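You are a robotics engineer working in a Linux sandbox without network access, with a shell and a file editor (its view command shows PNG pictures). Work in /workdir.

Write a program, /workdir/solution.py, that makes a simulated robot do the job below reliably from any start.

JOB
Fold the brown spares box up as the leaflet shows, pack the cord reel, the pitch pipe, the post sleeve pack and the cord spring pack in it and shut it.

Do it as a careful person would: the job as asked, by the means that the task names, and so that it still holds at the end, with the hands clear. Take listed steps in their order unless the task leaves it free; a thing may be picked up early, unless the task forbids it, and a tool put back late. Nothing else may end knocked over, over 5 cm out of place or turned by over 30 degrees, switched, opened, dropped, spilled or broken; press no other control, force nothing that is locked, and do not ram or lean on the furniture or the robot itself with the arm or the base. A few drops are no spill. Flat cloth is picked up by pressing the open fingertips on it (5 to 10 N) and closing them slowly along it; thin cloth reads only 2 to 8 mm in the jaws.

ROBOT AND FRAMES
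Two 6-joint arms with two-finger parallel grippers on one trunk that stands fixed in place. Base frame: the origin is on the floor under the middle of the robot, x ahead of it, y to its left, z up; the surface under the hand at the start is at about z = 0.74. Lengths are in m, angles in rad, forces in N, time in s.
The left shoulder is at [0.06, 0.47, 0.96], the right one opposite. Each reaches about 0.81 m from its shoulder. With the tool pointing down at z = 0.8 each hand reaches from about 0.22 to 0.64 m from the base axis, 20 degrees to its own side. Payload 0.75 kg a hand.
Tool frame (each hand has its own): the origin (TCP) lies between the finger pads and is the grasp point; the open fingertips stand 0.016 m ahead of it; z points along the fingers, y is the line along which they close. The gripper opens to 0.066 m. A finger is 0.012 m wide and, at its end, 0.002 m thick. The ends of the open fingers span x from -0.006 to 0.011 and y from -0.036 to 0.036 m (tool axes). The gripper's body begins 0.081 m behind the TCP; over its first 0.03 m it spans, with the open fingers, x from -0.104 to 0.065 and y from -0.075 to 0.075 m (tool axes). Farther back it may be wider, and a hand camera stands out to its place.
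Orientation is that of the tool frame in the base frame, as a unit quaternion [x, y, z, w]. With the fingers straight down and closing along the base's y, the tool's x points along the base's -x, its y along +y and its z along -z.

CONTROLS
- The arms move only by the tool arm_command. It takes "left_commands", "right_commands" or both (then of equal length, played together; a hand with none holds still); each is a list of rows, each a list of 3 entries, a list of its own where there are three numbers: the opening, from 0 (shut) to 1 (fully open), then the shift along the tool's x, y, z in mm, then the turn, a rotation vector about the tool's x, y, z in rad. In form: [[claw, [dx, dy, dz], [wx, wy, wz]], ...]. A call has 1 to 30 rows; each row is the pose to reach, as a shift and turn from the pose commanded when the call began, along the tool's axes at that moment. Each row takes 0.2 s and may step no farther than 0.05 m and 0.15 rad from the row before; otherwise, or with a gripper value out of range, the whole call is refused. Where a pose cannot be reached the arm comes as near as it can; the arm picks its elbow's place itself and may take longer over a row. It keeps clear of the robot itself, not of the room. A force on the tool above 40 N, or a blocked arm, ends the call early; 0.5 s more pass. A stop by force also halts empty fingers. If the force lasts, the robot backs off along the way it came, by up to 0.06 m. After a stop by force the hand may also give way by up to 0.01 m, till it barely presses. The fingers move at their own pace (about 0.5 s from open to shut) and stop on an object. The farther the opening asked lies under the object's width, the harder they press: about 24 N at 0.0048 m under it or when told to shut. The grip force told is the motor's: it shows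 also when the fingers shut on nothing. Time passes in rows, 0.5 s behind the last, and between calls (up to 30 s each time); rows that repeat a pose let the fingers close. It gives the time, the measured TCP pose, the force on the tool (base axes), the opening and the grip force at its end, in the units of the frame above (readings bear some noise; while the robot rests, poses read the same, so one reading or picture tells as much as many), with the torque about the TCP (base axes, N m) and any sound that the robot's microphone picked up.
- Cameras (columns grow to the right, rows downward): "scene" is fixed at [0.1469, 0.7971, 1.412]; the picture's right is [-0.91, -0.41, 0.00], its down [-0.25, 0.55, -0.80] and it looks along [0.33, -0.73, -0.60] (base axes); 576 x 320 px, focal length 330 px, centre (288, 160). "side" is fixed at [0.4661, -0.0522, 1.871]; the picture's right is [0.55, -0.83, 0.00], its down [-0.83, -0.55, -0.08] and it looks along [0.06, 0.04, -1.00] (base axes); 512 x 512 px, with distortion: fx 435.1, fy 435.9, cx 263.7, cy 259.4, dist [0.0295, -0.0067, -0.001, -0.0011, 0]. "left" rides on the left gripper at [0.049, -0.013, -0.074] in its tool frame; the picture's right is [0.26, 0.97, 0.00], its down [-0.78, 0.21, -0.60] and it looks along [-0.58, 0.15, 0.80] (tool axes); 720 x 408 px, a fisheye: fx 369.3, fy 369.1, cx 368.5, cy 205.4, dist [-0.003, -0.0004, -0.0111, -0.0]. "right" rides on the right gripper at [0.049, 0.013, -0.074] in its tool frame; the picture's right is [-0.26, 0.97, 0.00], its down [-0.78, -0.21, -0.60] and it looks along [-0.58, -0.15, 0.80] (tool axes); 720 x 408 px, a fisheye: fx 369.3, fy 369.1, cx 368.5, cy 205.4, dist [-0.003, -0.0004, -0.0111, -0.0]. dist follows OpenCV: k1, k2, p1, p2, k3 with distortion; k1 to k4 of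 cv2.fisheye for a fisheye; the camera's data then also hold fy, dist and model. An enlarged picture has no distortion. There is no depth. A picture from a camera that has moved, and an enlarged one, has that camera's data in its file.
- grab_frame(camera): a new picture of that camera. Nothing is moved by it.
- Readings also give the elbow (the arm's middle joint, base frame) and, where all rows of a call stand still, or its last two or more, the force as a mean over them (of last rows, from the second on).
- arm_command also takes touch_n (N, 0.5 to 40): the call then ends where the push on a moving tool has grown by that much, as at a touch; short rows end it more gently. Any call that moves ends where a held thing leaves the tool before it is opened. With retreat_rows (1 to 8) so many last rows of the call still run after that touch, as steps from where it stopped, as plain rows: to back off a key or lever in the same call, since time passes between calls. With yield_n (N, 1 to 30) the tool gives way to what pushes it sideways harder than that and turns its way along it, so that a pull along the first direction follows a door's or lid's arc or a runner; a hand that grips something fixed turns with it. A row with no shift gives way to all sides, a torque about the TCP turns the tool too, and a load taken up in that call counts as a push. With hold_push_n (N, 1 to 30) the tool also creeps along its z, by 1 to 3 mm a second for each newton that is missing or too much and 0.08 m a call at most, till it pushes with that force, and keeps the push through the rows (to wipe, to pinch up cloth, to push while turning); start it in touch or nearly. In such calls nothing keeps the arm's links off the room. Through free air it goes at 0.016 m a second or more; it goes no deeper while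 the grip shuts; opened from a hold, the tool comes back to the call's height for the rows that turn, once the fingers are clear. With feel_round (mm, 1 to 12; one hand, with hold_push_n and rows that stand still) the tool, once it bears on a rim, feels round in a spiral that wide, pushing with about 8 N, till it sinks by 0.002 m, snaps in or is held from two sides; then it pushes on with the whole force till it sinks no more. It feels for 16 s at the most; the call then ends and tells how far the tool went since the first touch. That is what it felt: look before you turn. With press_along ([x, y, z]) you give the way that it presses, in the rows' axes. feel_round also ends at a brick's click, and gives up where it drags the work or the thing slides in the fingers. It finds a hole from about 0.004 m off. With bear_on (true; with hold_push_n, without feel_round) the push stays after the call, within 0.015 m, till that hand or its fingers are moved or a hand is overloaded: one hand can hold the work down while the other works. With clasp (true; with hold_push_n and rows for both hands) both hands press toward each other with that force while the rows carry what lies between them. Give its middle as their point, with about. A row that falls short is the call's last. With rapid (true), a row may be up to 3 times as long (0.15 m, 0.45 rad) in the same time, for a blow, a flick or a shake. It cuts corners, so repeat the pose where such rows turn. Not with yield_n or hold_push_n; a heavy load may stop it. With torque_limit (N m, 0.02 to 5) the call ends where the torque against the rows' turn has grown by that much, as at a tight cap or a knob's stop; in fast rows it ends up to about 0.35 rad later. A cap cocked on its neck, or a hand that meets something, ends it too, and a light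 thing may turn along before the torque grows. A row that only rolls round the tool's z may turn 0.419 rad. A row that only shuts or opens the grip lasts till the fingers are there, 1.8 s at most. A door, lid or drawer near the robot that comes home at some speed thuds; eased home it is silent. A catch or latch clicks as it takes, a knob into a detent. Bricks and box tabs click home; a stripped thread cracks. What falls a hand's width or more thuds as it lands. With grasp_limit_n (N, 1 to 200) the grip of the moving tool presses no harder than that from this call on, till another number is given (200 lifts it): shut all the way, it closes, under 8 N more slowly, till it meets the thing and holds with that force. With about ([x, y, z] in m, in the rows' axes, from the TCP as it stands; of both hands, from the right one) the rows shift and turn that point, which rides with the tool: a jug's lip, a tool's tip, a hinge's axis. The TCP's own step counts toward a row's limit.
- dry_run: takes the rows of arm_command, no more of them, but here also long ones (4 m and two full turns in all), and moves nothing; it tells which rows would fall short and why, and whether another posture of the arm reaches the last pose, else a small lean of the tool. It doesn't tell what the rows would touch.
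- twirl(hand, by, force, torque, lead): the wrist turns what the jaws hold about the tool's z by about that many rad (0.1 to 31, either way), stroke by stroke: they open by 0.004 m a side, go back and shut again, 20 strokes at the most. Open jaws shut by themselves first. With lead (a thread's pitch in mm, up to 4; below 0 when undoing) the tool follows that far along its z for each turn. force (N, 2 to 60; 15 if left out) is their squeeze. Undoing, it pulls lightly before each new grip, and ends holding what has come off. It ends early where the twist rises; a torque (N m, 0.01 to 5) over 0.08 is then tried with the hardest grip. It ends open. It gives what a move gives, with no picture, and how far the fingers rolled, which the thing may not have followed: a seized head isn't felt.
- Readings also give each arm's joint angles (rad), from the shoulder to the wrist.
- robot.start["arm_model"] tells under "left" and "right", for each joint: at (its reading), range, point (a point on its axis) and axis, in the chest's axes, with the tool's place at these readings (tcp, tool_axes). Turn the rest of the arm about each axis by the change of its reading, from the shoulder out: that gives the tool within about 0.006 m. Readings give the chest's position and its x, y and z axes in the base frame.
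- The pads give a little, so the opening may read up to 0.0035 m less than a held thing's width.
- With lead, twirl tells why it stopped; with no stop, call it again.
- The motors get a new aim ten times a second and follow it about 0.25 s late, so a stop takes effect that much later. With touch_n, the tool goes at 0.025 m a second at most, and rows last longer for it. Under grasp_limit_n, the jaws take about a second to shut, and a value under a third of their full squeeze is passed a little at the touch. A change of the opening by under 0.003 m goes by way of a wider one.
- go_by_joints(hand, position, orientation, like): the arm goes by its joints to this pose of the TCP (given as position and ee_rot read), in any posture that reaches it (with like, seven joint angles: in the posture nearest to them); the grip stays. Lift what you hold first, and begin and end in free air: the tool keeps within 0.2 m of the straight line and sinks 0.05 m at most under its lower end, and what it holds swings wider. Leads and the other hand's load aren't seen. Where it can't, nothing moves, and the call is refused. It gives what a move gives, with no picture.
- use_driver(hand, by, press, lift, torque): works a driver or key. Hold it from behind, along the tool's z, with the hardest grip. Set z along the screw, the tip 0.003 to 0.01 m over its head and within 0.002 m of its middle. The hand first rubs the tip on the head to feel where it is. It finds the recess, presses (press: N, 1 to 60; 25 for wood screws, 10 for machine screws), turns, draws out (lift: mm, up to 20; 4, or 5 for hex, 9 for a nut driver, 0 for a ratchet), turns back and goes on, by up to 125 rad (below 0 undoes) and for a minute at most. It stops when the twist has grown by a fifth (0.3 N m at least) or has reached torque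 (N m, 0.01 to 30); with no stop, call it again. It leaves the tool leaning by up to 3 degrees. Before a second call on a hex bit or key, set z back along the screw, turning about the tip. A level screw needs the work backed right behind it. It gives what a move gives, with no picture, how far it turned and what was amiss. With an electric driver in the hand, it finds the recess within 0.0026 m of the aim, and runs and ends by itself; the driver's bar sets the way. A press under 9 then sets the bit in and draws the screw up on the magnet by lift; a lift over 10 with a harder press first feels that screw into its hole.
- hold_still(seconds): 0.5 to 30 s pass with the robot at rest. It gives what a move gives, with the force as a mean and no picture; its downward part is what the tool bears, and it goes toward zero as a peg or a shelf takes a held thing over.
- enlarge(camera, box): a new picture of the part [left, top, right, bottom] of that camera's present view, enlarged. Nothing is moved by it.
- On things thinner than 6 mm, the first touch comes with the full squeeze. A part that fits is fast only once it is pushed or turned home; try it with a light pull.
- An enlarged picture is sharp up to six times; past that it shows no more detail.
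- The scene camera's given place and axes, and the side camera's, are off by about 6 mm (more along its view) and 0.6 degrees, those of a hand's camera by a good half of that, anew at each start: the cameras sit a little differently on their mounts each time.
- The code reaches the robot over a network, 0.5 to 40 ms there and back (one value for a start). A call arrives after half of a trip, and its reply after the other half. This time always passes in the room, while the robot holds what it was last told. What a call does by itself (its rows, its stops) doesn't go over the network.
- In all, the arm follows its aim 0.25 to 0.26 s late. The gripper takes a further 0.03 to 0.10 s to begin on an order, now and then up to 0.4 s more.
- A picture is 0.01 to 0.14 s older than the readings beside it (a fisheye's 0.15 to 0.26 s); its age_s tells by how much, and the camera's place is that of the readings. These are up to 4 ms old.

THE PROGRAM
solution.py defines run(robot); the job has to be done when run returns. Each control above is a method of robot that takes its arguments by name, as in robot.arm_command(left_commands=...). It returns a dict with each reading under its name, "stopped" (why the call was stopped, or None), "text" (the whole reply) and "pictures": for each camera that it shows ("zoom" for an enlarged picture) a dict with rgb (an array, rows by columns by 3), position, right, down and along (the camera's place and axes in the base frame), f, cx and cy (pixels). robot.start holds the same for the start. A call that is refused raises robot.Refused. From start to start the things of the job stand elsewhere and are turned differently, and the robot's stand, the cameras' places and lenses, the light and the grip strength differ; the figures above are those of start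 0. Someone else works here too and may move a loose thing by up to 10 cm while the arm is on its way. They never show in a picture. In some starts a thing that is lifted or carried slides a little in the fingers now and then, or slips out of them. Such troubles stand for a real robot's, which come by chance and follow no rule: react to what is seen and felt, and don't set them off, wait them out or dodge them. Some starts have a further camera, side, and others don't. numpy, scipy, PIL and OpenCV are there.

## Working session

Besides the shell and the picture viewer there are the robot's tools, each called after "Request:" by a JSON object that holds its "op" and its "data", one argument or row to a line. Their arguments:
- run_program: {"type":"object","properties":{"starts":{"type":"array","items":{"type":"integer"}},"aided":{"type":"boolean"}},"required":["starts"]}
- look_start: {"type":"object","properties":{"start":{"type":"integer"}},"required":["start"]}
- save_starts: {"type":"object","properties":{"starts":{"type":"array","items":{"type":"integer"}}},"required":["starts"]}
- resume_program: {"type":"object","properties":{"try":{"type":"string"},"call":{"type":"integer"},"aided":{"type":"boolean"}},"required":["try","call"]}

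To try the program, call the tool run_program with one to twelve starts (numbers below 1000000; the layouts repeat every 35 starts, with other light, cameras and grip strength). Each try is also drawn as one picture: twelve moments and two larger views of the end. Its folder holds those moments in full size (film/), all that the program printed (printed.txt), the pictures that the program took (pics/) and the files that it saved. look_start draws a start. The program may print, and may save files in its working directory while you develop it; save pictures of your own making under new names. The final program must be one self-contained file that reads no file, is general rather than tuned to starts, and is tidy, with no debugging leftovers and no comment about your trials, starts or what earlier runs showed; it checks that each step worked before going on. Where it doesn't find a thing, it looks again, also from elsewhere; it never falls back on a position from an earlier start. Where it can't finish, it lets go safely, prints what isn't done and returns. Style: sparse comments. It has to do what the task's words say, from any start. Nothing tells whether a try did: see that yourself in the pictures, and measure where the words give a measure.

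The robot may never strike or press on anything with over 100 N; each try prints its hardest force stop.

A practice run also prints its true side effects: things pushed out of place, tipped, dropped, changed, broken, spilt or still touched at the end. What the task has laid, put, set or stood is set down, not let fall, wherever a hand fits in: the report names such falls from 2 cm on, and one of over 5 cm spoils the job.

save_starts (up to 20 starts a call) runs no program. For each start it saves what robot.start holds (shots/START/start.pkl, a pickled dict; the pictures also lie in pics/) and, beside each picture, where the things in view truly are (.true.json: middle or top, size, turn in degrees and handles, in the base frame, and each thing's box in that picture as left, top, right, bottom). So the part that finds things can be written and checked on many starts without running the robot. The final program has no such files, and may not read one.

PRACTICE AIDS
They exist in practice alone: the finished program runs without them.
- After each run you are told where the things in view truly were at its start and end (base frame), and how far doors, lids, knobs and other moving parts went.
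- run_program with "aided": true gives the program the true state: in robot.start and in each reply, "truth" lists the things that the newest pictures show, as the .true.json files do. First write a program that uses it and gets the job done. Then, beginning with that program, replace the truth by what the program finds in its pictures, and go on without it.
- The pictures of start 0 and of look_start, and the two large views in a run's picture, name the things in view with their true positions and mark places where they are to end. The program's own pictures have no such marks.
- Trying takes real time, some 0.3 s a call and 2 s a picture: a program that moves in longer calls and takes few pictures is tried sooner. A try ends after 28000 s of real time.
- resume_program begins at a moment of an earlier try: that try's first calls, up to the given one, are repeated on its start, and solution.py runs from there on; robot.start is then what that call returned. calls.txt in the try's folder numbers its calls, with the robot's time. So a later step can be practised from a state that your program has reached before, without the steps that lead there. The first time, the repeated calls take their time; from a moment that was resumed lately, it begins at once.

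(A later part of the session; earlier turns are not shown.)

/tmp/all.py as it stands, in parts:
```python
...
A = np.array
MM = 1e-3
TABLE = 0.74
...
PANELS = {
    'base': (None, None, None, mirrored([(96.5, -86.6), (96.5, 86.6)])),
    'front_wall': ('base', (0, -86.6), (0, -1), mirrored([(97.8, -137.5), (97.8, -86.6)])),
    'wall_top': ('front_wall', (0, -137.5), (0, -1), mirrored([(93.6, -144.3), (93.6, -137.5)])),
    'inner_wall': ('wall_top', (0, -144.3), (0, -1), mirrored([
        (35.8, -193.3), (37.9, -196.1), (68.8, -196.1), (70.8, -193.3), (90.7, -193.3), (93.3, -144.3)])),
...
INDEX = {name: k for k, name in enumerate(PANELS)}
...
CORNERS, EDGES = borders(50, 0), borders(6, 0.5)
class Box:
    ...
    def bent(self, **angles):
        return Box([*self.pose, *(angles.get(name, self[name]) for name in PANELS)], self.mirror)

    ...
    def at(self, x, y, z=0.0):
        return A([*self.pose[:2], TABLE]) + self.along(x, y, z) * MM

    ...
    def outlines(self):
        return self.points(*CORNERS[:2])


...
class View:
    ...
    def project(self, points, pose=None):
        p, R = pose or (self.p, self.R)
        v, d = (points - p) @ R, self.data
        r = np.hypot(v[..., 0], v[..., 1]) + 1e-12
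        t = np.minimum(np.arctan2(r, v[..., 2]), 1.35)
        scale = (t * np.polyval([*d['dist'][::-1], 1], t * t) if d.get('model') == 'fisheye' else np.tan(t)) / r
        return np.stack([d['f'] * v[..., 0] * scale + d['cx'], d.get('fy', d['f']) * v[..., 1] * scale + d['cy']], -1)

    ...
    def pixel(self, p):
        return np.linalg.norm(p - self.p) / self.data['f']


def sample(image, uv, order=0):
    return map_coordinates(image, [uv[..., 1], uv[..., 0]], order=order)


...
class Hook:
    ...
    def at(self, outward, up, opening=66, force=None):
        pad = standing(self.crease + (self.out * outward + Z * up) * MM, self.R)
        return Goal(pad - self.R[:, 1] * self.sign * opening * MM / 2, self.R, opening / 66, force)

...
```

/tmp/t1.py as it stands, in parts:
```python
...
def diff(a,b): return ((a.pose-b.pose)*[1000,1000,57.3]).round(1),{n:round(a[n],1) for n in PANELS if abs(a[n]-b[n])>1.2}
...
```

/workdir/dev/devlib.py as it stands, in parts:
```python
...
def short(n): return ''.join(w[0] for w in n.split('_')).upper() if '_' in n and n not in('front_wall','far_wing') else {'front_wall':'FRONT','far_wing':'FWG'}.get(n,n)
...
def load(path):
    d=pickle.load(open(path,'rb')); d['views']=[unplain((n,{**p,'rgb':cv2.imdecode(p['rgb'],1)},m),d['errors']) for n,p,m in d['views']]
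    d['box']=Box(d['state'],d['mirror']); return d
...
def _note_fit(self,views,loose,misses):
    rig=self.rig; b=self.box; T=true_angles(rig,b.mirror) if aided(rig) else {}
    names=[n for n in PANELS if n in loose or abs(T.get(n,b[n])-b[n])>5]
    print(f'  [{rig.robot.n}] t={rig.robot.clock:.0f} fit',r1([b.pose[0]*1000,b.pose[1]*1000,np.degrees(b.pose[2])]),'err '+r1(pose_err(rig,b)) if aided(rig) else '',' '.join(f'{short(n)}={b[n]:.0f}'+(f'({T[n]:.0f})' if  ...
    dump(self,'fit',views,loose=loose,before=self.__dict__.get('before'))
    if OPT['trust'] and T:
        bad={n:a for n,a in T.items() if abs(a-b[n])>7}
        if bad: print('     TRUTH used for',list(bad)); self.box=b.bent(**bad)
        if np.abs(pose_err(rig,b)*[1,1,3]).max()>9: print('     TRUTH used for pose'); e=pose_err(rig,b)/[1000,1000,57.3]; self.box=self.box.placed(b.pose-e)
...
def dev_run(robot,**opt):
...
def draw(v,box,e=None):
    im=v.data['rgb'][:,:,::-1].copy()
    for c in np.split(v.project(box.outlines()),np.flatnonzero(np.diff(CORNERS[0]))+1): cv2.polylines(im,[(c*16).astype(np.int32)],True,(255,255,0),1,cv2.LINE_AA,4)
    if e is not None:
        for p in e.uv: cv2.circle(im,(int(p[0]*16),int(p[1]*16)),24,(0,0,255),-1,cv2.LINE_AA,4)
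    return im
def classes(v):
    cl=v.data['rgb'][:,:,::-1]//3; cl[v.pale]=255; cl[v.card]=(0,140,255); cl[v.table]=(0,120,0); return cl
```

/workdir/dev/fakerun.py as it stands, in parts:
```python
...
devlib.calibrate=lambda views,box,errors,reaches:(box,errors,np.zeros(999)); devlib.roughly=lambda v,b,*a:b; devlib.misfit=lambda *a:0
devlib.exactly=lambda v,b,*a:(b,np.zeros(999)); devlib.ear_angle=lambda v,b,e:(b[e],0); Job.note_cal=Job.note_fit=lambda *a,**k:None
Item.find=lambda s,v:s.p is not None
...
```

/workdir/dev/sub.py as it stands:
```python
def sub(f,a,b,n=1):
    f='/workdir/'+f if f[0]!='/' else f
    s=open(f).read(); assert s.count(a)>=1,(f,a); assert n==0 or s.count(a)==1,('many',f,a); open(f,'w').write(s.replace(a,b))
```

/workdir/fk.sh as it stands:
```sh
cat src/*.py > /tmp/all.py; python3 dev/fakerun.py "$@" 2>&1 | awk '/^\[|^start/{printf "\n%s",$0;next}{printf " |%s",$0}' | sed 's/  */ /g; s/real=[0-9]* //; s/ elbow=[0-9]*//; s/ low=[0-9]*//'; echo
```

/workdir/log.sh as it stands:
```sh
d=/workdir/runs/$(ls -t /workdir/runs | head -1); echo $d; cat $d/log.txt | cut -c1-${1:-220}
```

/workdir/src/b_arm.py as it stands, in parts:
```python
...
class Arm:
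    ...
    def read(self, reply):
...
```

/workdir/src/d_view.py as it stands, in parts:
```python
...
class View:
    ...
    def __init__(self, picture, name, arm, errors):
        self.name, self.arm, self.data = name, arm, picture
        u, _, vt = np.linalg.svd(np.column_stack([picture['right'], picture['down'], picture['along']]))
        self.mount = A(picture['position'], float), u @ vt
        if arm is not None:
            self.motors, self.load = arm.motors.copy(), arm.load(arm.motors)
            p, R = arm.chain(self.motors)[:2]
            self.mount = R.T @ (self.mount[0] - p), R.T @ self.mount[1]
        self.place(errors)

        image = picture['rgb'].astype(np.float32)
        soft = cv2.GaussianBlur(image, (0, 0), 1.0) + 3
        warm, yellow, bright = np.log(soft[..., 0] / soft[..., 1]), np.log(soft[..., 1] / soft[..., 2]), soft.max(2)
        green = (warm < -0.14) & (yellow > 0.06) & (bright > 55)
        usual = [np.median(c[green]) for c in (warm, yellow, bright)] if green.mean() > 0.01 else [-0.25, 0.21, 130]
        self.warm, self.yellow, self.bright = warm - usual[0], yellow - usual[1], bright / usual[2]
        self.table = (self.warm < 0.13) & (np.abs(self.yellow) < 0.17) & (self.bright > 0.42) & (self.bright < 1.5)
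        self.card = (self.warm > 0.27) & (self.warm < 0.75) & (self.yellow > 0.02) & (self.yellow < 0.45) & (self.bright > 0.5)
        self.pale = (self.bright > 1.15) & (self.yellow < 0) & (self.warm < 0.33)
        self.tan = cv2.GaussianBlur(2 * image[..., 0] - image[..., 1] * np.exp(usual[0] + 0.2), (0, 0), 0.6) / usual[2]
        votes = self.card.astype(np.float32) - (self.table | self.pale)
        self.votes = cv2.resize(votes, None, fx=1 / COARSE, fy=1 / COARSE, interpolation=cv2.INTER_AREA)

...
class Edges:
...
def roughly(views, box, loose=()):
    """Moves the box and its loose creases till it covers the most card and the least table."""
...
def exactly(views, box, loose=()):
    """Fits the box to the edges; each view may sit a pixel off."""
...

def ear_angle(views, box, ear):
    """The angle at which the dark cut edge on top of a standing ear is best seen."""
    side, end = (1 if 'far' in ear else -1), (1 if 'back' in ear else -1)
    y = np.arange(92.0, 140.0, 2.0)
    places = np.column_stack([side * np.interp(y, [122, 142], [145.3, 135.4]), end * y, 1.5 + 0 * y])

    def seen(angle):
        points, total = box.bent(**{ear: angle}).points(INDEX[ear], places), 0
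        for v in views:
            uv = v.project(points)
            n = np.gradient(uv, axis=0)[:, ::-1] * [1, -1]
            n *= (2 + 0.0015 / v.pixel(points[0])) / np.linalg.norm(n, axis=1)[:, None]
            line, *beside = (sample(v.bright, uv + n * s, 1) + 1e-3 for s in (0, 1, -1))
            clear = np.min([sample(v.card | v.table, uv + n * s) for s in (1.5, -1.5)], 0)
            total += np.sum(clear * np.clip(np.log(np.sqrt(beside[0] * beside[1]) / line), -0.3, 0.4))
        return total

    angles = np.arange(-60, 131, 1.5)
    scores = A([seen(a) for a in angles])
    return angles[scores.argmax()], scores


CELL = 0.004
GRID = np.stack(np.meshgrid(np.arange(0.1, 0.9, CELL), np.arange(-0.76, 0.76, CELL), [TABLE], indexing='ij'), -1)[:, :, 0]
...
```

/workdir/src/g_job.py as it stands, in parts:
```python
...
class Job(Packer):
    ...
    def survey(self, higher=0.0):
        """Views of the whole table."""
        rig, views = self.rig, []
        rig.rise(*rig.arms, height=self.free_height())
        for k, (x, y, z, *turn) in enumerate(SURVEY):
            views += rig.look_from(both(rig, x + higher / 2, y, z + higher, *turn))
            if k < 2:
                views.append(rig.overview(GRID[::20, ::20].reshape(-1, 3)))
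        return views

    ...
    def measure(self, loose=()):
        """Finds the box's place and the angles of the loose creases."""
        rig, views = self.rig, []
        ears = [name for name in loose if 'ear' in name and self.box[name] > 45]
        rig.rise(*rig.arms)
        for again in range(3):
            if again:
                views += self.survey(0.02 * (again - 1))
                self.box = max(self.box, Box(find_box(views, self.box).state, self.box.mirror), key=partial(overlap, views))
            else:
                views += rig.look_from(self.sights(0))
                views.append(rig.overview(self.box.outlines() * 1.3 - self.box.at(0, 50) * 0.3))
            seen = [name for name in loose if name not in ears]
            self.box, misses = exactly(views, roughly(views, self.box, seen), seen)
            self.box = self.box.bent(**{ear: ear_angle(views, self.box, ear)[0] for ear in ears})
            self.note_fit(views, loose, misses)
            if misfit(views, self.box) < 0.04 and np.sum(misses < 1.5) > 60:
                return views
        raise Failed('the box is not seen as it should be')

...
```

```bash
cd /workdir; ./log.sh 170 | tail -n +14
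```

```text
    [63] width 35.0 
    [64] width 35.0 
[67] t=89 real=117 moving the box into reach
    [74] near: misfit 0.001 shift [0.5 -0.4 0.1] 128
    [75] pressed: p [1.0 -19.0 3.0] err [0.8 1.1 -0.9] F [-2.0 -1.0 13.0] w 0.0 N 18 
    [75] pressed: p [-3.0 241.0 3.0] err [-3.2 1.5 -0.8] F [-6.0 4.0 18.0] w 0.0 N 18 
    [76] dragged: p [-13.0 69.0 3.0] err [2.5 -2.1 -1.1] F [-4.0 -12.0 11.0] w 0.0 N 17 
    [76] dragged: p [-51.0 328.0 4.0] err [-3.1 -0.5 -0.3] F [9.0 -6.0 2.0] w 0.0 N 18 
  [81] t=105 fit [414.1 42.1 184.1] err [-2.9 2.1 0.4]  n=574/580 mis=0.001
  [100] cal n=1935 med=0.17 [0.415 0.042 3.21] err [-2.1 1.9 0.1]
      left [13.0 -5.0 9.0 -20.0 10.0 41.0 0.0 -0.0 -3.0 3.0 2.0 3.0 -7.0 1.0 -4.0 1.0]
      right [-4.0 -1.0 2.0 36.0 -6.0 -20.0 0.0 -0.0 2.0 -3.0 -1.0 -1.0 -1.0 10.0 0.0 -1.0]
      scene [-3.0 -4.0 -7.0 -12.0 6.0 6.0]
[100] t=128 real=177 moving the box into reach
    [107] near: misfit 0.001 shift [1.1 -0.2 -0.1] 127
    [108] pressed: p [-1.0 -20.0 4.0] err [-0.9 -0.5 -0.2] F [-3.0 -5.0 16.0] w 0.0 N 18 
    [108] pressed: p [-3.0 241.0 3.0] err [-2.6 1.2 -1.1] F [-0.0 1.0 11.0] w 0.0 N 18 
    [109] dragged: p [-11.0 -2.0 4.0] err [4.2 -2.8 0.2] F [-3.0 -13.0 11.0] w 0.0 N 18 
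    [109] dragged: p [-32.0 261.0 3.0] err [-3.3 0.4 -0.8] F [9.0 -6.0 3.0] w 0.0 N 18 
  [114] t=147 fit [404.8 24.7 181.8] err [-1.2 2.7 0.1]  n=574/579 mis=0.001
[114] t=147 real=203 lifting the far side
    [121] near: misfit 0.001 shift [1.3 -1.2 -0.1] 128
    [122] down: p [128.0 108.0 5.0] err [-0.8 -1.2 -1.0] F [-14.0 9.0 8.0] w 45.4 N 0 
    [123] edge: p [119.0 110.0 5.0] err [-2.7 0.9 -0.8] F [19.0 -6.0 -3.0] w 47.2 N 3 
    [124] level: p [119.0 110.0 3.0] err [-3.3 1.4 -0.3] F [12.0 -4.0 -0.0] w 46.1 N 1 
    [125] shut: p [119.0 110.0 2.0] err [-3.5 1.1 -1.0] F [-15.0 9.0 7.0] w 44.4 N 22 
    [127] rolled: p [116.0 110.0 14.0] err [-2.2 1.3 -1.5] F [10.0 -4.0 -9.0] w 44.4 N 22 
  [135] t=174 fit [404.4 24.6 180.8] err [-1.6 2.6 0.3] FS=10 n=560/567 mis=0.001
[135] t=174 real=243 moving the box into reach
    [142] near: misfit 0.001 shift [0.3 0.3 -0.0] 120
    [143] pressed: p [-2.0 -24.0 4.0] err [-2.1 -3.5 -0.0] F [-8.0 -10.0 16.0] w 0.0 N 18 
    [143] pressed: p [0.0 241.0 3.0] err [0.2 0.8 -1.1] F [-1.0 1.0 12.0] w 0.0 N 18 
    [144] dragged: p [15.0 -39.0 4.0] err [0.8 -3.8 0.3] F [5.0 8.0 2.0] w 0.0 N 18 
    [144] dragged: p [23.0 225.0 3.0] err [1.1 0.8 -1.0] F [-9.0 7.0 9.0] w 0.0 N 18 
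  [149] t=190 fit [419.7 36.6 181.7] err [-1.3 2.6 0.0]  n=552/561 mis=0.002
[149] t=190 real=267 lifting the near side
    [156] near: misfit 0.001 shift [-0.0 1.9 -0.1] 163
    [157] down: p [-129.0 110.0 3.0] err [-0.0 1.0 -0.9] F [-0.0 4.0 8.0] w 45.4 N 0 
    [158] edge: p [-119.0 110.0 4.0] err [2.4 0.9 0.0] F [-9.0 8.0 3.0] w 46.3 N 2 
    [159] level: p [-119.0 109.0 0.0] err [2.9 0.5 -0.6] F [-5.0 7.0 5.0] w 45.6 N 0 
    [160] shut: p [-119.0 110.0 0.0] err [3.3 0.5 -0.9] F [9.0 -8.0 -3.0] w 44.5 N 22 
    [162] rolled: p [-118.0 109.0 12.0] err [1.4 0.2 -1.6] F [-7.0 7.0 3.0] w 44.5 N 22 
  [170] t=220 fit [420.9 35.7 181.9] err [-1.1 2.7 -0.2] NS=11 n=556/559 mis=0.001
[170] t=220 real=313 folding the far side up
    [177] near: misfit 0.001 shift [1.6 4.9 -0.1] 119
    [179] 50: p [95.0 -56.0 39.0] err [-0.5 -1.3 1.6] F [18.0 7.0 -2.0] w 65.9 N 1 
    [181] top: p [26.0 -55.0 24.0] err [-1.7 -0.5 -0.7] F [5.0 2.0 16.0] w 65.9 N 1 
  [187] t=249 fit [419.9 37.0 182.8] err [-1.1 3.0 -0.2] FS=90(92) FFE=-36(-35) FBE=-38(-38) n=601/615 mis=0.002
[187] t=249 real=360 folding the near side up
    [194] near: misfit 0.001 shift [-0.8 3.4 0.1] 91
    [196] 50: p [-98.0 25.0 34.0] err [-2.8 -0.4 -2.6] F [-11.0 7.0 -2.0] w 65.9 N 0 
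    [198] top: p [-28.0 24.0 21.0] err [-0.3 -0.9 -2.3] F [-8.0 6.0 13.0] w 65.9 N 0 
  [204] t=279 fit [421.3 37.5 182.7] err [-1.7 2.5 0.2] NS=100(92) NFE=-40(-39) NBE=-38(-39) n=617/652 mis=0.003
     TRUTH used for ['near_side']
[204] t=279 real=407 folding the far front ear in
    [211] near: misfit 0.003 shift [-0.3 2.1 -0.4] 57
    [213] 105: p [22.0 -77.0 10.0] err [0.7 -0.6 -0.8] F [-7.0 -6.0 3.0] w 65.8 N 0 
    [214] back: p [76.0 -146.0 9.0] err [-3.2 -0.3 -1.5] F [-8.0 -4.0 2.0] w 49.8 N 0 
    [216] pinch: p [87.0 -47.0 7.0] err [0.1 0.6 -3.7] F [-4.0 -3.0 3.0] w 24.1 N 0 
  [222] t=310 fit [421.5 38.6 183.0] err [-1.5 2.6 0.1] FFE=-3(89) n=603/637 mis=0.009
     TRUTH used for ['far_front_ear']
[222] t=310 real=454 folding the near front ear in
    [230] near: misfit 0.002 shift [-2.2 0.3 -0.1] 30
    [232] 105: p [-21.0 -78.0 9.0] err [0.3 -1.6 -1.6] F [-6.0 -6.0 3.0] w 65.9 N 0 
    [233] back: p [-78.0 -145.0 10.0] err [1.2 0.4 -0.3] F [5.0 4.0 -5.0] w 50.0 N 0 
    [235] pinch: p [-86.0 -48.0 8.0] err [0.9 -0.8 -2.2] F [-2.0 -5.0 3.0] w 24.4 N 0 
  [242] t=351 fit [421.4 37.6 183.0] err [-1.6 2.6 0.1] NFE=110(89) n=585/627 mis=0.002
     TRUTH used for ['near_front_ear']
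[242] t=351 real=500 rolling the front wall over
    [249] near: misfit 0.024 shift [-0.6 -0.2 0.1] 52
    [252] under: p [55.0 -187.0 5.0] err [0.1 -0.8 -3.4] F [-6.0 -4.0 4.0] w 0.0 N 16 
    [254] 17: p [57.0 -92.0 82.0] err [2.5 -1.6 -0.5] F [-6.0 -6.0 4.0] w 39.8 N 0 
    [255] 72: p [58.0 -66.0 53.0] err [3.2 1.0 4.8] F [-5.0 -5.0 8.0] w 60.8 N 2 
    [256] 96: p [57.0 -67.0 33.0] err [1.7 -2.7 -3.0] F [-4.0 -4.0 6.0] w 57.1 N 1 
    [257] 120: p [53.0 -65.0 22.0] err [-1.6 0.5 -2.2] F [-6.0 -5.0 6.0] w 48.9 N 2 
   >> 258 stopped in row 3 (left hand): the held thing left the tool; the commanded pose is now the measured one
    [259] 140: p [54.0 -70.0 18.0] err [-1.2 -0.7 1.7] F [-4.0 -3.0 4.0] w 39.3 N 2 
   >> 260 stopped in row 2 (left hand): the held thing left the tool; the commanded pose is now the measured one
    [261] 155: p [54.0 -75.0 13.0] err [-0.5 -1.1 1.7] F [-6.0 -7.0 5.0] w 28.6 N 1 
    [263] squeezed: p [54.0 -82.0 13.0] err [-1.0 0.9 1.6] F [4.0 5.0 -5.0] w 12.0 N 19 
    [264] more: p [54.0 -82.0 13.0] err [-0.8 0.6 1.6] F [3.0 4.0 -3.0] w 11.8 N 18 
    [265] more: p [54.0 -83.0 13.0] err [-0.7 0.3 1.9] F [2.0 4.0 -6.0] w 11.3 N 18 
    [266] more: p [54.0 -84.0 13.0] err [-0.5 -0.4 1.6] F [3.0 2.0 -5.0] w 9.9 N 14 
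    [267] rocked: p [55.0 -85.0 12.0] err [0.1 -1.6 1.1] F [-7.0 -8.0 8.0] w 9.0 N 21 
    [268] open: p [53.0 -86.0 9.0] err [-1.5 -3.1 -4.4] F [1.0 -1.0 -2.0] w 23.9 N 0 
  [274] t=399 fit [428.7 40.5 182.2] err [-1.3 2.5 0.1] FRONT=89(90) WT=93(77) IW=93(102) n=617/710 mis=0.002
     TRUTH used for ['wall_top', 'inner_wall']
[274] t=399 real=558 pressing the tabs home
    [280] near: misfit 0.004 shift [0.1 0.8 -0.0] 110
   >> 281 heard: click, click
    [281] press 6: p [-4.0 -82.0 54.0] err [-4.5 -1.4 0.1] F [-1.0 1.0 18.0] w 39.1 N 0 
  [286] t=412 fit [428.9 40.0 182.1] err [-1.1 3.0 0.0] WT=77(89) IW=102(90) n=597/689 mis=0.003
     TRUTH used for ['wall_top', 'inner_wall']
[286] t=412 real=575 folding the far back ear in
    [295] near: misfit 0.004 shift [1.9 -1.2 0.1] 57
    [297] 105: p [26.0 76.0 14.0] err [4.5 0.0 1.9] F [-8.0 6.0 3.0] w 65.7 N 0 
    [298] back: p [77.0 145.0 15.0] err [-2.2 -0.5 3.5] F [-11.0 4.0 3.0] w 49.7 N 0 
    [300] pinch: p [87.0 47.0 15.0] err [0.6 -0.3 3.2] F [-9.0 5.0 3.0] w 23.7 N 0 
  [307] t=456 fit [428.4 40.6 182.2] err [-0.6 2.6 -0.3] FBE=-27(91) NFE=84(90) n=606/681 mis=0.016
     TRUTH used for ['far_back_ear']
[307] t=456 real=621 folding the near back ear in
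    [316] near: misfit 0.005 shift [0.3 1.0 0.1] 47
    [318] 105: p [-22.0 79.0 8.0] err [-0.9 2.6 -3.8] F [-7.0 7.0 4.0] w 65.9 N 0 
    [319] back: p [-78.0 144.0 15.0] err [1.3 -1.6 3.0] F [5.0 -4.0 -4.0] w 49.8 N 0 
    [321] pinch: p [-86.0 49.0 9.0] err [0.5 1.3 -3.2] F [-3.0 5.0 3.0] w 24.2 N 0 
  [328] t=501 fit [429.5 39.8 182.1] err [-0.5 2.8 -0.4] NFE=84(90) NBE=98(89) n=596/686 mis=0.003
     TRUTH used for ['near_back_ear']
[328] t=501 real=666 raising the back wall
halted t=501 real=666
```

```bash
cd /workdir && cat > dev/show.py <<'E'
"""show.py file... : views cropped round the box, true angles drawn (-r raw, -e estimate)"""
import sys; sys.path.insert(0,'/workdir/dev')
from devlib import *
rows=[]; W=int(os.environ.get('W',620)); H=int(os.environ.get('H',400))
for f in [a for a in sys.argv[1:] if a[0]!='-']:
    d=load(f); b=d['box']
    if '-e' not in sys.argv and 'angles' in d: b=b.bent(**d['old'])
    ims=[]
    for v in d['views'][:3]:
        im=v.data['rgb'][:,:,::-1].copy() if '-r' in sys.argv else classes(v) if '-c' in sys.argv else draw(v,b)
        P=b.outlines() if '-t' not in sys.argv else A([b.at(x,y,z) for x in(-110,110) for y in(-110,110) for z in(0,55)])
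        uv=v.project(P); lo=np.clip(uv.min(0)-15,0,None).astype(int); hi=np.clip(uv.max(0)+15,lo+20,None).astype(int)
        c=im[lo[1]:hi[1],lo[0]:hi[0]]
        if c.size==0: c=im
        k=min(W/c.shape[1],H/c.shape[0]); c=cv2.resize(c,None,fx=k,fy=k,interpolation=cv2.INTER_CUBIC); o=np.zeros((H,W,3),np.uint8); o[:c.shape[0],:c.shape[1]]=c[:H,:W]; ims.append(o)
    rows.append(np.hstack(ims+[ims[0]*0]*(3-len(ims))))
cv2.imwrite('/workdir/v/a.png',np.vstack(rows))
E
R=runs/069_start5; python3 dev/show.py -r -t $R/fit_0222.pk $R/fit_0242.pk $R/fit_0328.pk
```

```text
(no output)
```

View /workdir/v/a.png

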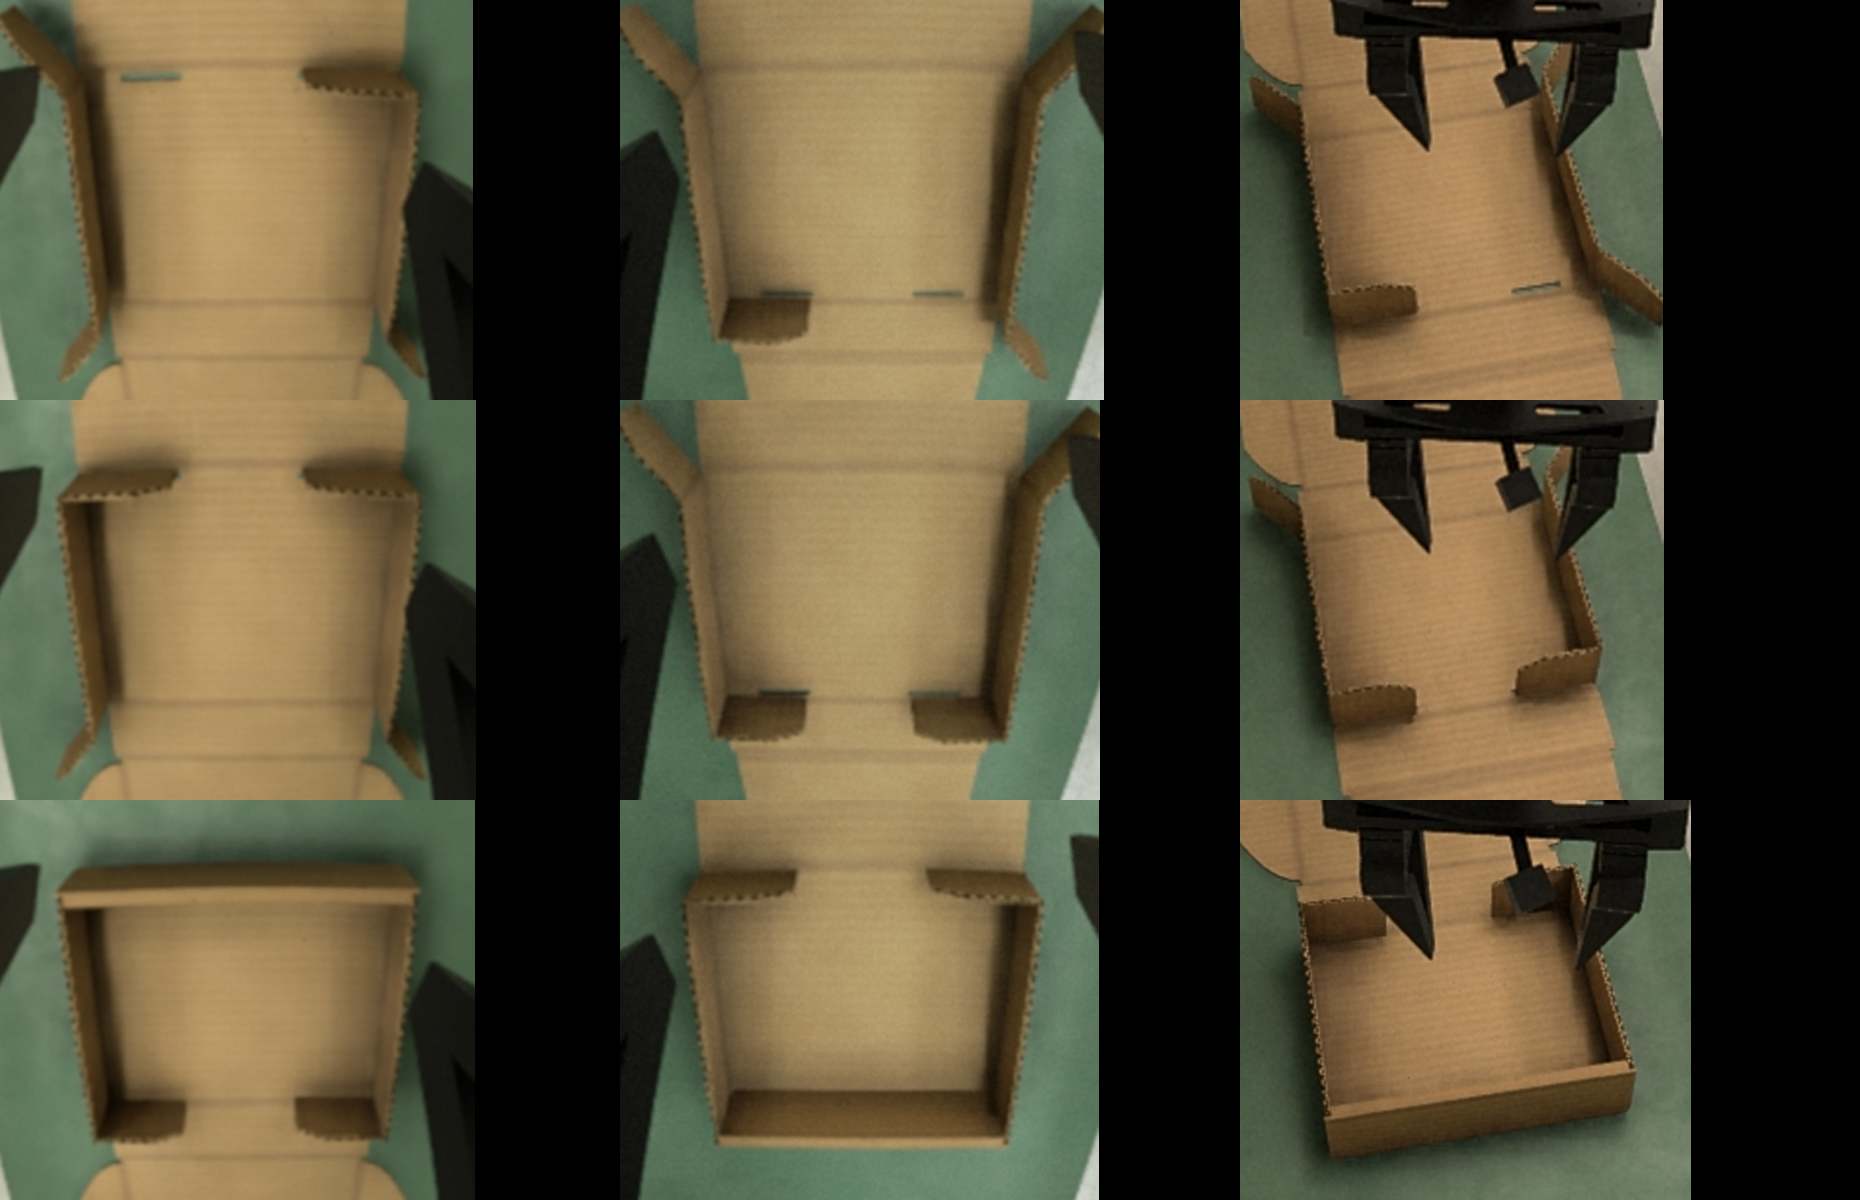

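```bash
cd /workdir && cat > /tmp/t5.py <<'E'
import sys; sys.path.insert(0,'/workdir/dev')
from devlib import *
def outline_score(views, box, name):
    panels, places, along = EDGES
    parent, crease, out, _ = PANELS[name]
    own = (panels == INDEX[name]) & ((places[:, :2] - crease) @ out > 5)
    places, along = places[own], along[own]
    piece = np.r_[0, np.cumsum(np.abs(np.diff(along, axis=0)).sum(1) > 0.6)]
    total = 0
    for v in views:
        points = box.points(INDEX[name], places)
        uv = v.project(points); ahead = v.project(box.points(INDEX[name], places + along))
        step = np.linalg.norm(ahead - uv, axis=1)[:, None] + 1e-9
        n = (ahead - uv)[:, ::-1] * [1, -1] / step
        r = 1.5 + 0.0015 / v.pixel(points[0])
        clear = np.min([sample(v.card | v.table | (v.warm > 0.27), uv + n * s) for s in (r + 2, -r - 2)], 0)
        w = clear * step[:, 0] * v.pixel(points[0]) / MM
        for image, k in (np.log(v.bright), 1), (v.warm, 1):
            d = np.clip(sample(image, uv + n * r, 1) - sample(image, uv - n * r, 1), -0.4, 0.4)
            total += k * np.abs(np.bincount(piece, w * d)).sum()
    return total
if __name__=='__main__':
  for f in sorted(glob.glob('/workdir/runs/069*/fit_*.pk')):
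    d=load(f); V=d['views']
    for v in V: v.bright=v.bright
    b=d['box'].bent(**d['old'])
    if b['far_side']<50: continue
    for name in [n for n in PANELS if 'ear' in n or 'side' in n]:
        if b[name.split('_')[0]+'_side']<50 or ('front' in name and b['front_wall']>50): continue
        if 'side' in name and f[-7:-3] not in('0187','0204','0242'): continue
        an=np.arange(-70,131,2.0) if 'ear' in name else np.arange(0,131,2.0); s=A([outline_score(V,b.bent(**{name:a}),name) for a in an]); k=s.argmax()
        far=np.abs(an-an[k])>18
        print(f[-7:-3],short(name),'true %.0f best %.0f score %.1f other %.1f @%.0f'%(b[name],an[k],s[k],s[far].max(),an[far][s[far].argmax()]))
E
python3 /tmp/t5.py
```

```text
0187 FS true 92 best 92 score 35.6 other 10.6 @112
0187 FFE true -35 best -36 score 30.6 other 20.9 @-2
0187 FBE true -38 best -38 score 20.3 other 12.7 @0
0204 FS true 92 best 90 score 35.0 other 11.3 @110
0204 FFE true -35 best -36 score 30.7 other 20.3 @-2
0204 FBE true -38 best -38 score 20.4 other 14.0 @2
0204 NS true 92 best 94 score 44.7 other 36.7 @118
0204 NFE true -39 best -38 score 24.8 other 14.2 @2
0204 NBE true -39 best -38 score 17.7 other 11.6 @2
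0204 NW true 0 best 2 score 28.2 other 21.2 @22
0222 FFE true 89 best 88 score 21.5 other 21.0 @0
0222 FBE true -38 best -38 score 19.2 other 14.0 @0
0222 NFE true -39 best -38 score 24.3 other 13.1 @0
0222 NBE true -39 best -38 score 18.7 other 12.0 @0
0222 NW true 0 best 6 score 28.8 other 18.3 @26
0242 FS true 90 best 90 score 35.8 other 10.1 @110
0242 FFE true 89 best 0 score 21.0 other 20.2 @88
0242 FBE true -38 best -38 score 19.2 other 14.3 @2
0242 NS true 89 best 90 score 47.8 other 32.9 @114
0242 NFE true 89 best 88 score 18.5 other 12.0 @2
0242 NBE true -39 best -38 score 17.5 other 12.1 @0
0242 NW true 0 best 8 score 29.0 other 18.9 @36
0274 FBE true -38 best -36 score 19.0 other 14.3 @4
0274 NBE true -39 best -40 score 17.2 other 12.5 @0
0274 NW true 0 best 2 score 29.6 other 21.1 @22
0286 FBE true -38 best -38 score 19.8 other 13.6 @2
0286 NBE true -39 best -38 score 16.0 other 14.5 @0
0286 NW true 0 best 2 score 30.3 other 20.2 @22
0307 FBE true 91 best 92 score 22.2 other 11.5 @2
0307 NBE true -39 best 0 score 15.2 other 14.8 @-38
0307 NW true 0 best 4 score 29.5 other 20.2 @24
0328 FBE true 91 best 92 score 22.7 other 11.8 @2
0328 NBE true 89 best 88 score 23.8 other 11.6 @108
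0328 NW true 0 best 6 score 29.0 other 18.5 @26
```

```bash
cd /workdir && sed -i "s/        w = clear \* step\[:, 0\]/        w = (points[:, 2] > TABLE + 0.008) * clear * step[:, 0]/; s/if 'ear' in n or 'side' in n\]/if n.endswith(('_ear','side'))]/" /tmp/t5.py && python3 /tmp/t5.py
```

```text
0187 FS true 92 best 92 score 35.6 other 10.6 @112
0187 FFE true -35 best -36 score 19.8 other 6.6 @-2
0187 FBE true -38 best -38 score 14.2 other 5.6 @-18
0204 FS true 92 best 90 score 35.0 other 11.3 @110
0204 FFE true -35 best -36 score 20.3 other 7.0 @8
0204 FBE true -38 best -38 score 14.2 other 6.3 @-18
0204 NS true 92 best 94 score 44.7 other 36.7 @118
0204 NFE true -39 best -38 score 16.1 other 6.6 @8
0204 NBE true -39 best -38 score 9.8 other 4.9 @10
0222 FFE true 89 best 90 score 14.9 other 7.8 @-2
0222 FBE true -38 best -38 score 12.8 other 5.1 @-14
0222 NFE true -39 best -38 score 15.5 other 5.5 @10
0222 NBE true -39 best -38 score 9.7 other 5.0 @12
0242 FS true 90 best 90 score 35.8 other 10.1 @110
0242 FFE true 89 best 88 score 14.9 other 7.9 @-2
0242 FBE true -38 best -38 score 13.1 other 5.3 @-16
0242 NS true 89 best 90 score 47.8 other 32.9 @114
0242 NFE true 89 best 88 score 12.9 other 5.6 @12
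0242 NBE true -39 best -38 score 8.1 other 4.4 @-14
0274 FBE true -38 best -36 score 13.9 other 5.2 @-14
0274 NBE true -39 best -40 score 8.8 other 5.0 @14
0286 FBE true -38 best -38 score 14.4 other 5.0 @-16
0286 NBE true -39 best -40 score 7.4 other 4.2 @42
0307 FBE true 91 best 92 score 13.5 other 5.4 @-16
0307 NBE true -39 best -38 score 6.9 other 5.2 @40
0328 FBE true 91 best 92 score 12.7 other 5.6 @-16
0328 NBE true 89 best 88 score 13.3 other 6.5 @40
```

```bash
cd /workdir && python3 - <<'E'
import sys,re; sys.path.insert(0,'/workdir/dev')
from sub import sub
s=open('src/d_view.py').read()
a=s.index('def ear_angle'); b=s.index('CELL = 0.004')
s=s[:a]+'''def contrast(views, box, name):
    """How plainly the views show a standing panel's free edges, also in front of other card."""
    panels, places, along = EDGES
    own = (panels == INDEX[name]) & ((places[:, :2] - PANELS[name][1]) @ PANELS[name][2] > 5)
    piece = np.r_[0, np.cumsum(np.abs(np.diff(along[own], axis=0)).sum(1) > 0.6)]
    points, ahead = (box.points(INDEX[name], places[own] + d) for d in (0, along[own]))
    total = 0
    for v in views:
        uv, pixel = v.project(points), v.pixel(points[0])
        n = (v.project(ahead) - uv)[:, ::-1] * [1, -1]
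        length, r = np.linalg.norm(n, axis=1) + 1e-9, 1.5 + 0.0015 / pixel
        n /= length[:, None]
        clear = np.all([sample(v.plain, uv + n * s) for s in (r + 2, -r - 2)], 0)
        weight = (points[:, 2] > TABLE + 0.008) * clear * length * pixel / MM
        for image in v.shade, v.warm:
            step = np.clip(sample(image, uv + n * r, 1) - sample(image, uv - n * r, 1), -0.4, 0.4)
            total += np.abs(np.bincount(piece, weight * step)).sum()
    return total


def plainest(views, box, name, expected):
    """The angle at which a panel's edges are best seen."""
    angles = np.arange(-70.0 if name.endswith('_ear') else 20.0, 126, 2)
    scores = A([contrast(views, box.bent(**{name: a}), name) for a in angles])
    return angles[np.argmax(scores / (1 + 0.4 * np.tanh(((angles - expected) / 30) ** 2)))]


'''+s[b:]
open('src/d_view.py','w').write(s)
sub('src/d_view.py','''        self.tan = ''','''        self.plain, self.shade = self.table | (self.warm > 0.27), np.log(self.bright)
        self.tan = ''')
sub('src/g_job.py','''        rig, views = self.rig, []
        ears = [name for name in loose if 'ear' in name and self.box[name] > 45]
''','''        rig, views, expected = self.rig, [], self.box
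''')
sub('src/g_job.py','''            seen = [name for name in loose if name not in ears]
            self.box, misses = exactly(views, roughly(views, self.box, seen), seen)
            self.box = self.box.bent(**{ear: ear_angle(views, self.box, ear)[0] for ear in ears})
''','''            self.box, misses = exactly(views, roughly(views, self.box, loose), loose)
            for name in loose:
                if name.endswith('_ear') or name.endswith('_side') and self.box[name] > 45:
                    self.box = self.box.bent(**{name: plainest(views, self.box, name, expected[name])})
''')
sub('dev/devlib.py',"if abs(a-b[n])>7}","if abs(a-b[n])>7 and n not in('wall_top','inner_wall')}")
sub('dev/fakerun.py',"devlib.ear_angle=lambda v,b,e:(b[e],0)","devlib.plainest=lambda v,b,e,x:b[e]")
E
cat > solution.py <<'E'
import sys; sys.path.insert(0,'/workdir/dev')
from devlib import *
def first(job): job.box=job.box.bent(wall_top=90,inner_wall=90)
def run(robot): dev_run(robot, trust=True, pics=False, notes=True, stop=None, first=first)
E
```

```text
(no output)
```

Request:
{"op": "resume_program", "data": {
  "try": "069_start5",
  "call": 328,
  "aided": true
}}

```text
start 5: the program ran to its end; ended at 806 s after 203 calls; force stops 0; side effects: none; picture: runs/070_start5/film.png
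truly, at the start (base frame, m): brown spares box middle [0.419, 0.119, 0.741], turned -172.0 degrees; cord reel middle [0.348, 0.378, 0.751], turned 176.0 degrees; brown spares box inside top [0.419, 0.117, 0.743], turned -172.0 degrees; pitch pipe middle [0.539, 0.362, 0.749], turned -23.0 degrees; post sleeve pack middle [0.317, -0.304, 0.75], turned -81.0 degrees; cord spring pack middle [0.388, -0.306, 0.749], turned -107.0 degrees; brown spares box right lid wing middle [0.34, -0.117, 0.741], turned to 0.0 degrees (shut 90.0, open 0.0); brown spares box right back ear middle [0.314, -0.009, 0.741], turned to 0.0 degrees (shut 90.0, open 0.0); brown spares box lid middle [0.45, -0.098, 0.741], turned to 0.0 degrees (shut 90.0, open 0.0); brown spares box back wall middle [0.435, 0.008, 0.741], turned to -0.0 degrees (shut 90.0, open 0.0); brown spares box front wall middle [0.403, 0.23, 0.741], turned to -0.0 degrees (shut 90.0, open 0.0); brown spares box wall top middle [0.398, 0.259, 0.741], turned to -0.0 degrees (shut 90.0, open 0.0); brown spares box right front ear middle [0.282, 0.213, 0.741], turned to -0.0 degrees (shut 90.0, open 0.0); brown spares box inner wall middle [0.394, 0.287, 0.741], turned to -0.0 degrees (shut 90.0, open 0.0); brown spares box lid flap middle [0.465, -0.199, 0.741], turned to 0.0 degrees (shut 90.0, open 0.0); brown spares box right side middle [0.298, 0.102, 0.741], turned to 0.0 degrees (shut 90.0, open 0.0)
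truly, at the end (base frame, m): brown spares box middle [0.389, -0.002, 0.741], turned -90.0 degrees; cord reel middle [0.348, 0.378, 0.751], turned 176.0 degrees; brown spares box inside top [0.391, -0.002, 0.743], turned -90.0 degrees; pitch pipe middle [0.539, 0.362, 0.749], turned -23.0 degrees; post sleeve pack middle [0.302, -0.377, 0.75], turned -92.0 degrees; cord spring pack middle [0.398, -0.384, 0.749], turned -119.0 degrees; brown spares box left lid wing middle [0.556, 0.089, 0.847], turned to 91.2 degrees (shut 90.0, open 0.0); brown spares box left side middle [0.39, 0.094, 0.767], turned to 90.9 degrees (shut 90.0, open 0.0); brown spares box left back ear middle [0.473, 0.065, 0.767], turned to 90.4 degrees (shut 90.0, open 0.0); brown spares box right side middle [0.389, -0.098, 0.767], turned to 90.1 degrees (shut 90.0, open 0.0); brown spares box lid flap middle [0.611, -0.003, 0.916], turned to 59.8 degrees (shut 90.0, open 0.0); brown spares box left front ear middle [0.306, 0.065, 0.767], turned to 89.6 degrees (shut 90.0, open 0.0); brown spares box wall top middle [0.306, -0.001, 0.793], turned to 88.6 degrees (shut 90.0, open 0.0); brown spares box right front ear middle [0.305, -0.068, 0.767], turned to 89.6 degrees (shut 90.0, open 0.0); brown spares box right lid wing middle [0.555, -0.095, 0.847], turned to 89.6 degrees (shut 90.0, open 0.0); brown spares box lid middle [0.569, -0.003, 0.832], turned to 21.5 degrees (shut 90.0, open 0.0)
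truly, parts that move: brown spares box right lid wing turns from 90 (shut) to 0 (open) degrees: 0 at the start, -0.2 to 151.1 on the way, 89.6 at the end; brown spares box right back ear turns from 90 (shut) to 0 (open) degrees: 0 at the start, -72.8 to 152.5 on the way, 88.5 at the end; brown spares box lid turns from 90 (shut) to 0 (open) degrees: 0 at the start, -0.3 to 48.4 on the way, 21.5 at the end; brown spares box back wall turns from 90 (shut) to 0 (open) degrees: -0 at the start, -0.3 to 90.5 on the way, 30.9 at the end; brown spares box front wall turns from 90 (shut) to 0 (open) degrees: -0 at the start, -0 to 90.5 on the way, 89.4 at the end; brown spares box wall top turns from 90 (shut) to 0 (open) degrees: -0 at the start, -0 to 97.3 on the way, 88.6 at the end; brown spares box right front ear turns from 90 (shut) to 0 (open) degrees: -0 at the start, -72.9 to 153 on the way, 89.6 at the end; brown spares box inner wall turns from 90 (shut) to 0 (open) degrees: -0 at the start, -0 to 108.6 on the way, 90.6 at the end
not done: packing the pitch pipe (no hand takes the pitch pipe to the box)
```

```bash
cd /workdir; ./log.sh 170
```

```text
/workdir/runs/070_start5
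resumed /workdir/runs/069_start5/state_0328.pkl
[328] t=501 real=446 raising the back wall
    [334] near: misfit 0.003 shift [0.1 0.3 0.3] 20
    [335] side taken: p [98.0 -35.0 31.0] err [1.1 1.2 1.9] F [-1.0 -1.0 0.0] w 2.0 N 23 
    [339] tipped: p [80.0 -38.0 80.0] err [-1.1 -2.2 -1.0] F [8.0 6.0 -4.0] w 2.0 N 23 
    [341] under: p [57.0 308.0 100.0] err [-1.0 0.7 -2.1] F [-1.0 2.0 -7.0] w 0.0 N 16 
    [344] steep: p [59.0 63.0 231.0] err [1.0 2.4 2.4] F [-6.0 5.0 0.0] w 0.0 N 16 
    [345] rest: p [56.0 324.0 142.0] err [-1.9 -1.5 -0.0] F [-1.0 -1.0 -4.0] w 0.0 N 16 
    [346] low: p [58.0 146.0 21.0] err [0.4 -0.3 1.8] F [-8.0 5.0 4.0] w 0.0 N 16 
    [349] holder: p [96.0 -38.0 29.0] err [-0.1 -2.3 0.7] F [-3.0 -3.0 13.0] w 2.0 N 23 
    [349] up: p [55.0 83.0 44.0] err [-2.6 -7.3 1.1] F [-5.0 9.0 1.0] w 0.0 N 16 
    [350] rest: p [57.0 279.0 271.0] err [-1.1 2.9 -0.3] F [-2.0 -0.0 -5.0] w 0.0 N 16 
  [357] t=559 fit [429.0 43.6 181.3] err [-2.0 2.6 -0.0] BW=44 lid=24(24) flap=-7(1) FFE=84(90) NFE=84(90) n=459/503 mis=0.008
     TRUTH used for ['flap']
[357] t=559 real=512 moving the box into reach
    [363] near: misfit 0.002 shift [2.0 0.8 -0.2] 8
    [364] side taken: p [98.0 -36.0 32.0] err [1.4 -0.1 3.6] F [7.0 4.0 -1.0] w 2.0 N 23 
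  [373] t=579 fit [366.9 -16.2 168.8] err [-2.1 1.8 0.2] FFE=83(90) NFE=84(90) n=371/405 mis=0.004
[373] t=579 real=535 folding the far wing in
    [379] near: misfit 0.002 shift [2.0 1.7 -0.3] 9
    [380] side taken: p [98.0 -35.0 31.0] err [1.9 1.0 2.3] F [4.0 1.0 -0.0] w 2.0 N 23 
    [383] before: p [124.0 174.0 154.0] err [-0.8 1.8 1.6] F [1.0 -1.0 2.0] w 65.9 N 0 
    [384] pinched: p [124.0 174.0 152.0] err [-1.2 1.7 -0.1] F [4.0 -1.0 4.0] w 2.0 N 23 
    [387] bent: p [61.0 164.0 160.0] err [-0.1 3.3 2.7] F [3.0 -3.0 -1.0] w 2.2 N 23 
    [390] free: p [90.0 137.0 235.0] err [-0.1 0.1 0.2] F [-0.0 1.0 -4.0] w 33.0 N 0 
  [398] t=623 fit [369.0 -16.7 168.1] err [-2.0 0.3 0.2] WT=94(89) BW=42 lid=20(23) flap=2(1) FFE=83(90) FWG=90(91) NFE=83(90) n=453/498 mis=0.004
[398] t=623 real=585 folding the near wing in
    [404] near: misfit 0.002 shift [1.1 -0.8 -0.2] 3
    [405] side taken: p [93.0 -39.0 23.0] err [-3.4 -2.7 -5.8] F [14.0 8.0 0.0] w 2.0 N 23 
    [408] before: p [-125.0 184.0 148.0] err [0.2 -0.4 2.7] F [-1.0 1.0 3.0] w 65.9 N 0 
    [409] pinched: p [-125.0 184.0 146.0] err [0.3 -0.3 0.9] F [-1.0 0.0 2.0] w 2.0 N 23 
    [412] bent: p [-65.0 175.0 153.0] err [-4.0 1.6 1.3] F [1.0 -2.0 1.0] w 2.7 N 22 
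    [415] free: p [-91.0 160.0 232.0] err [-1.4 1.9 0.4] F [-0.0 0.0 -5.0] w 33.0 N 0 
  [423] t=669 fit [363.3 -13.9 167.8] err [-2.7 0.1 0.8] WT=94(89) BW=40 lid=22(23) flap=1(2) FFE=83(90) NFE=83(90) NW=98(90) n=439/508 mis=0.005
     TRUTH used for ['near_wing', 'far_front_ear']
[423] t=669 real=638 folding the flap in
    [429] near: misfit 0.002 shift [-0.1 0.0 -0.0] 1
    [430] side taken: p [94.0 -38.0 25.0] err [-2.4 -1.8 -3.5] F [13.0 7.0 1.0] w 2.0 N 23 
    [433] before: p [-42.0 210.0 195.0] err [-2.4 0.8 2.6] F [-0.0 -1.0 4.0] w 65.9 N 0 
    [434] pinched: p [-42.0 210.0 192.0] err [-2.1 0.9 0.2] F [-2.0 1.0 2.0] w 2.0 N 23 
    [436] bent: p [-39.0 248.0 129.0] err [0.5 -2.8 1.0] F [-0.0 4.0 1.0] w 2.2 N 23 
    [439] free: p [-61.0 172.0 221.0] err [-1.8 1.5 0.9] F [0.0 8.0 -3.0] w 33.0 N 0 
  [447] t=710 fit [359.7 -12.9 167.5] err [-1.3 1.1 0.9] WT=94(89) BW=31 lid=22(22) flap=63(60) NFE=83(90) n=417/526 mis=0.006
[447] t=710 real=688 moving the box into reach
    [453] near: misfit 0.003 shift [0.3 -0.0 0.0] 1
    [454] side taken: p [95.0 -35.0 28.0] err [-1.7 1.4 -0.8] F [-11.0 -6.0 1.0] w 2.0 N 23 
  [463] t=734 fit [387.9 1.0 269.7] err [-1.1 3.0 -0.3] WT=94(89) NFE=81(90) n=559/666 mis=0.004
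     TRUTH used for ['near_front_ear']
[463] t=734 real=715 packing the cord reel
    [467] cord reel seen [0.526 0.248] err [178.0 -130.0 0.0] tilt 0
  [467] FAILED: the cord reel has moved
[472] t=746 real=724 packing the cord reel
    [476] cord reel seen [0.483 0.154] err [135.0 -224.0 0.0] tilt 0
  [476] FAILED: the cord reel has moved
[481] t=755 real=731 packing the cord reel
    [485] cord reel seen [0.389 0.127] err [41.0 -251.0 0.0] tilt 0
  [485] FAILED: the cord reel has moved
[490] t=765 real=741 packing the cord reel
    [494] cord reel seen [0.384 0.027] err [36.0 -351.0 0.0] tilt 0
  [494] FAILED: the cord reel has moved
[499] t=774 real=749 packing the pitch pipe
  [499] FAILED: no hand takes the pitch pipe to the box
[504] t=779 real=753 packing the pitch pipe
  [504] FAILED: no hand takes the pitch pipe to the box
[508] t=783 real=756 packing the pitch pipe
  [508] FAILED: no hand takes the pitch pipe to the box
[512] t=787 real=759 packing the pitch pipe
  [512] FAILED: no hand takes the pitch pipe to the box
[516] t=791 real=762 packing the pitch pipe
  [516] FAILED: no hand takes the pitch pipe to the box
[520] t=795 real=765 packing the pitch pipe
  [520] FAILED: no hand takes the pitch pipe to the box
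Traceback (most recent call last):
  File "/workdir/dev/devlib.py", line 106, in handle
    return _handle(self,item,what,act,done)
  File "/tmp/all.py", line 1596, in handle
    self.find(item, views)
    ~~~~~~~~~^^^^^^^^^^^^^
devlib.Failed: no hand takes the pitch pipe to the box
not done: packing the pitch pipe (no hand takes the pitch pipe to the box) t=806 real=773
```

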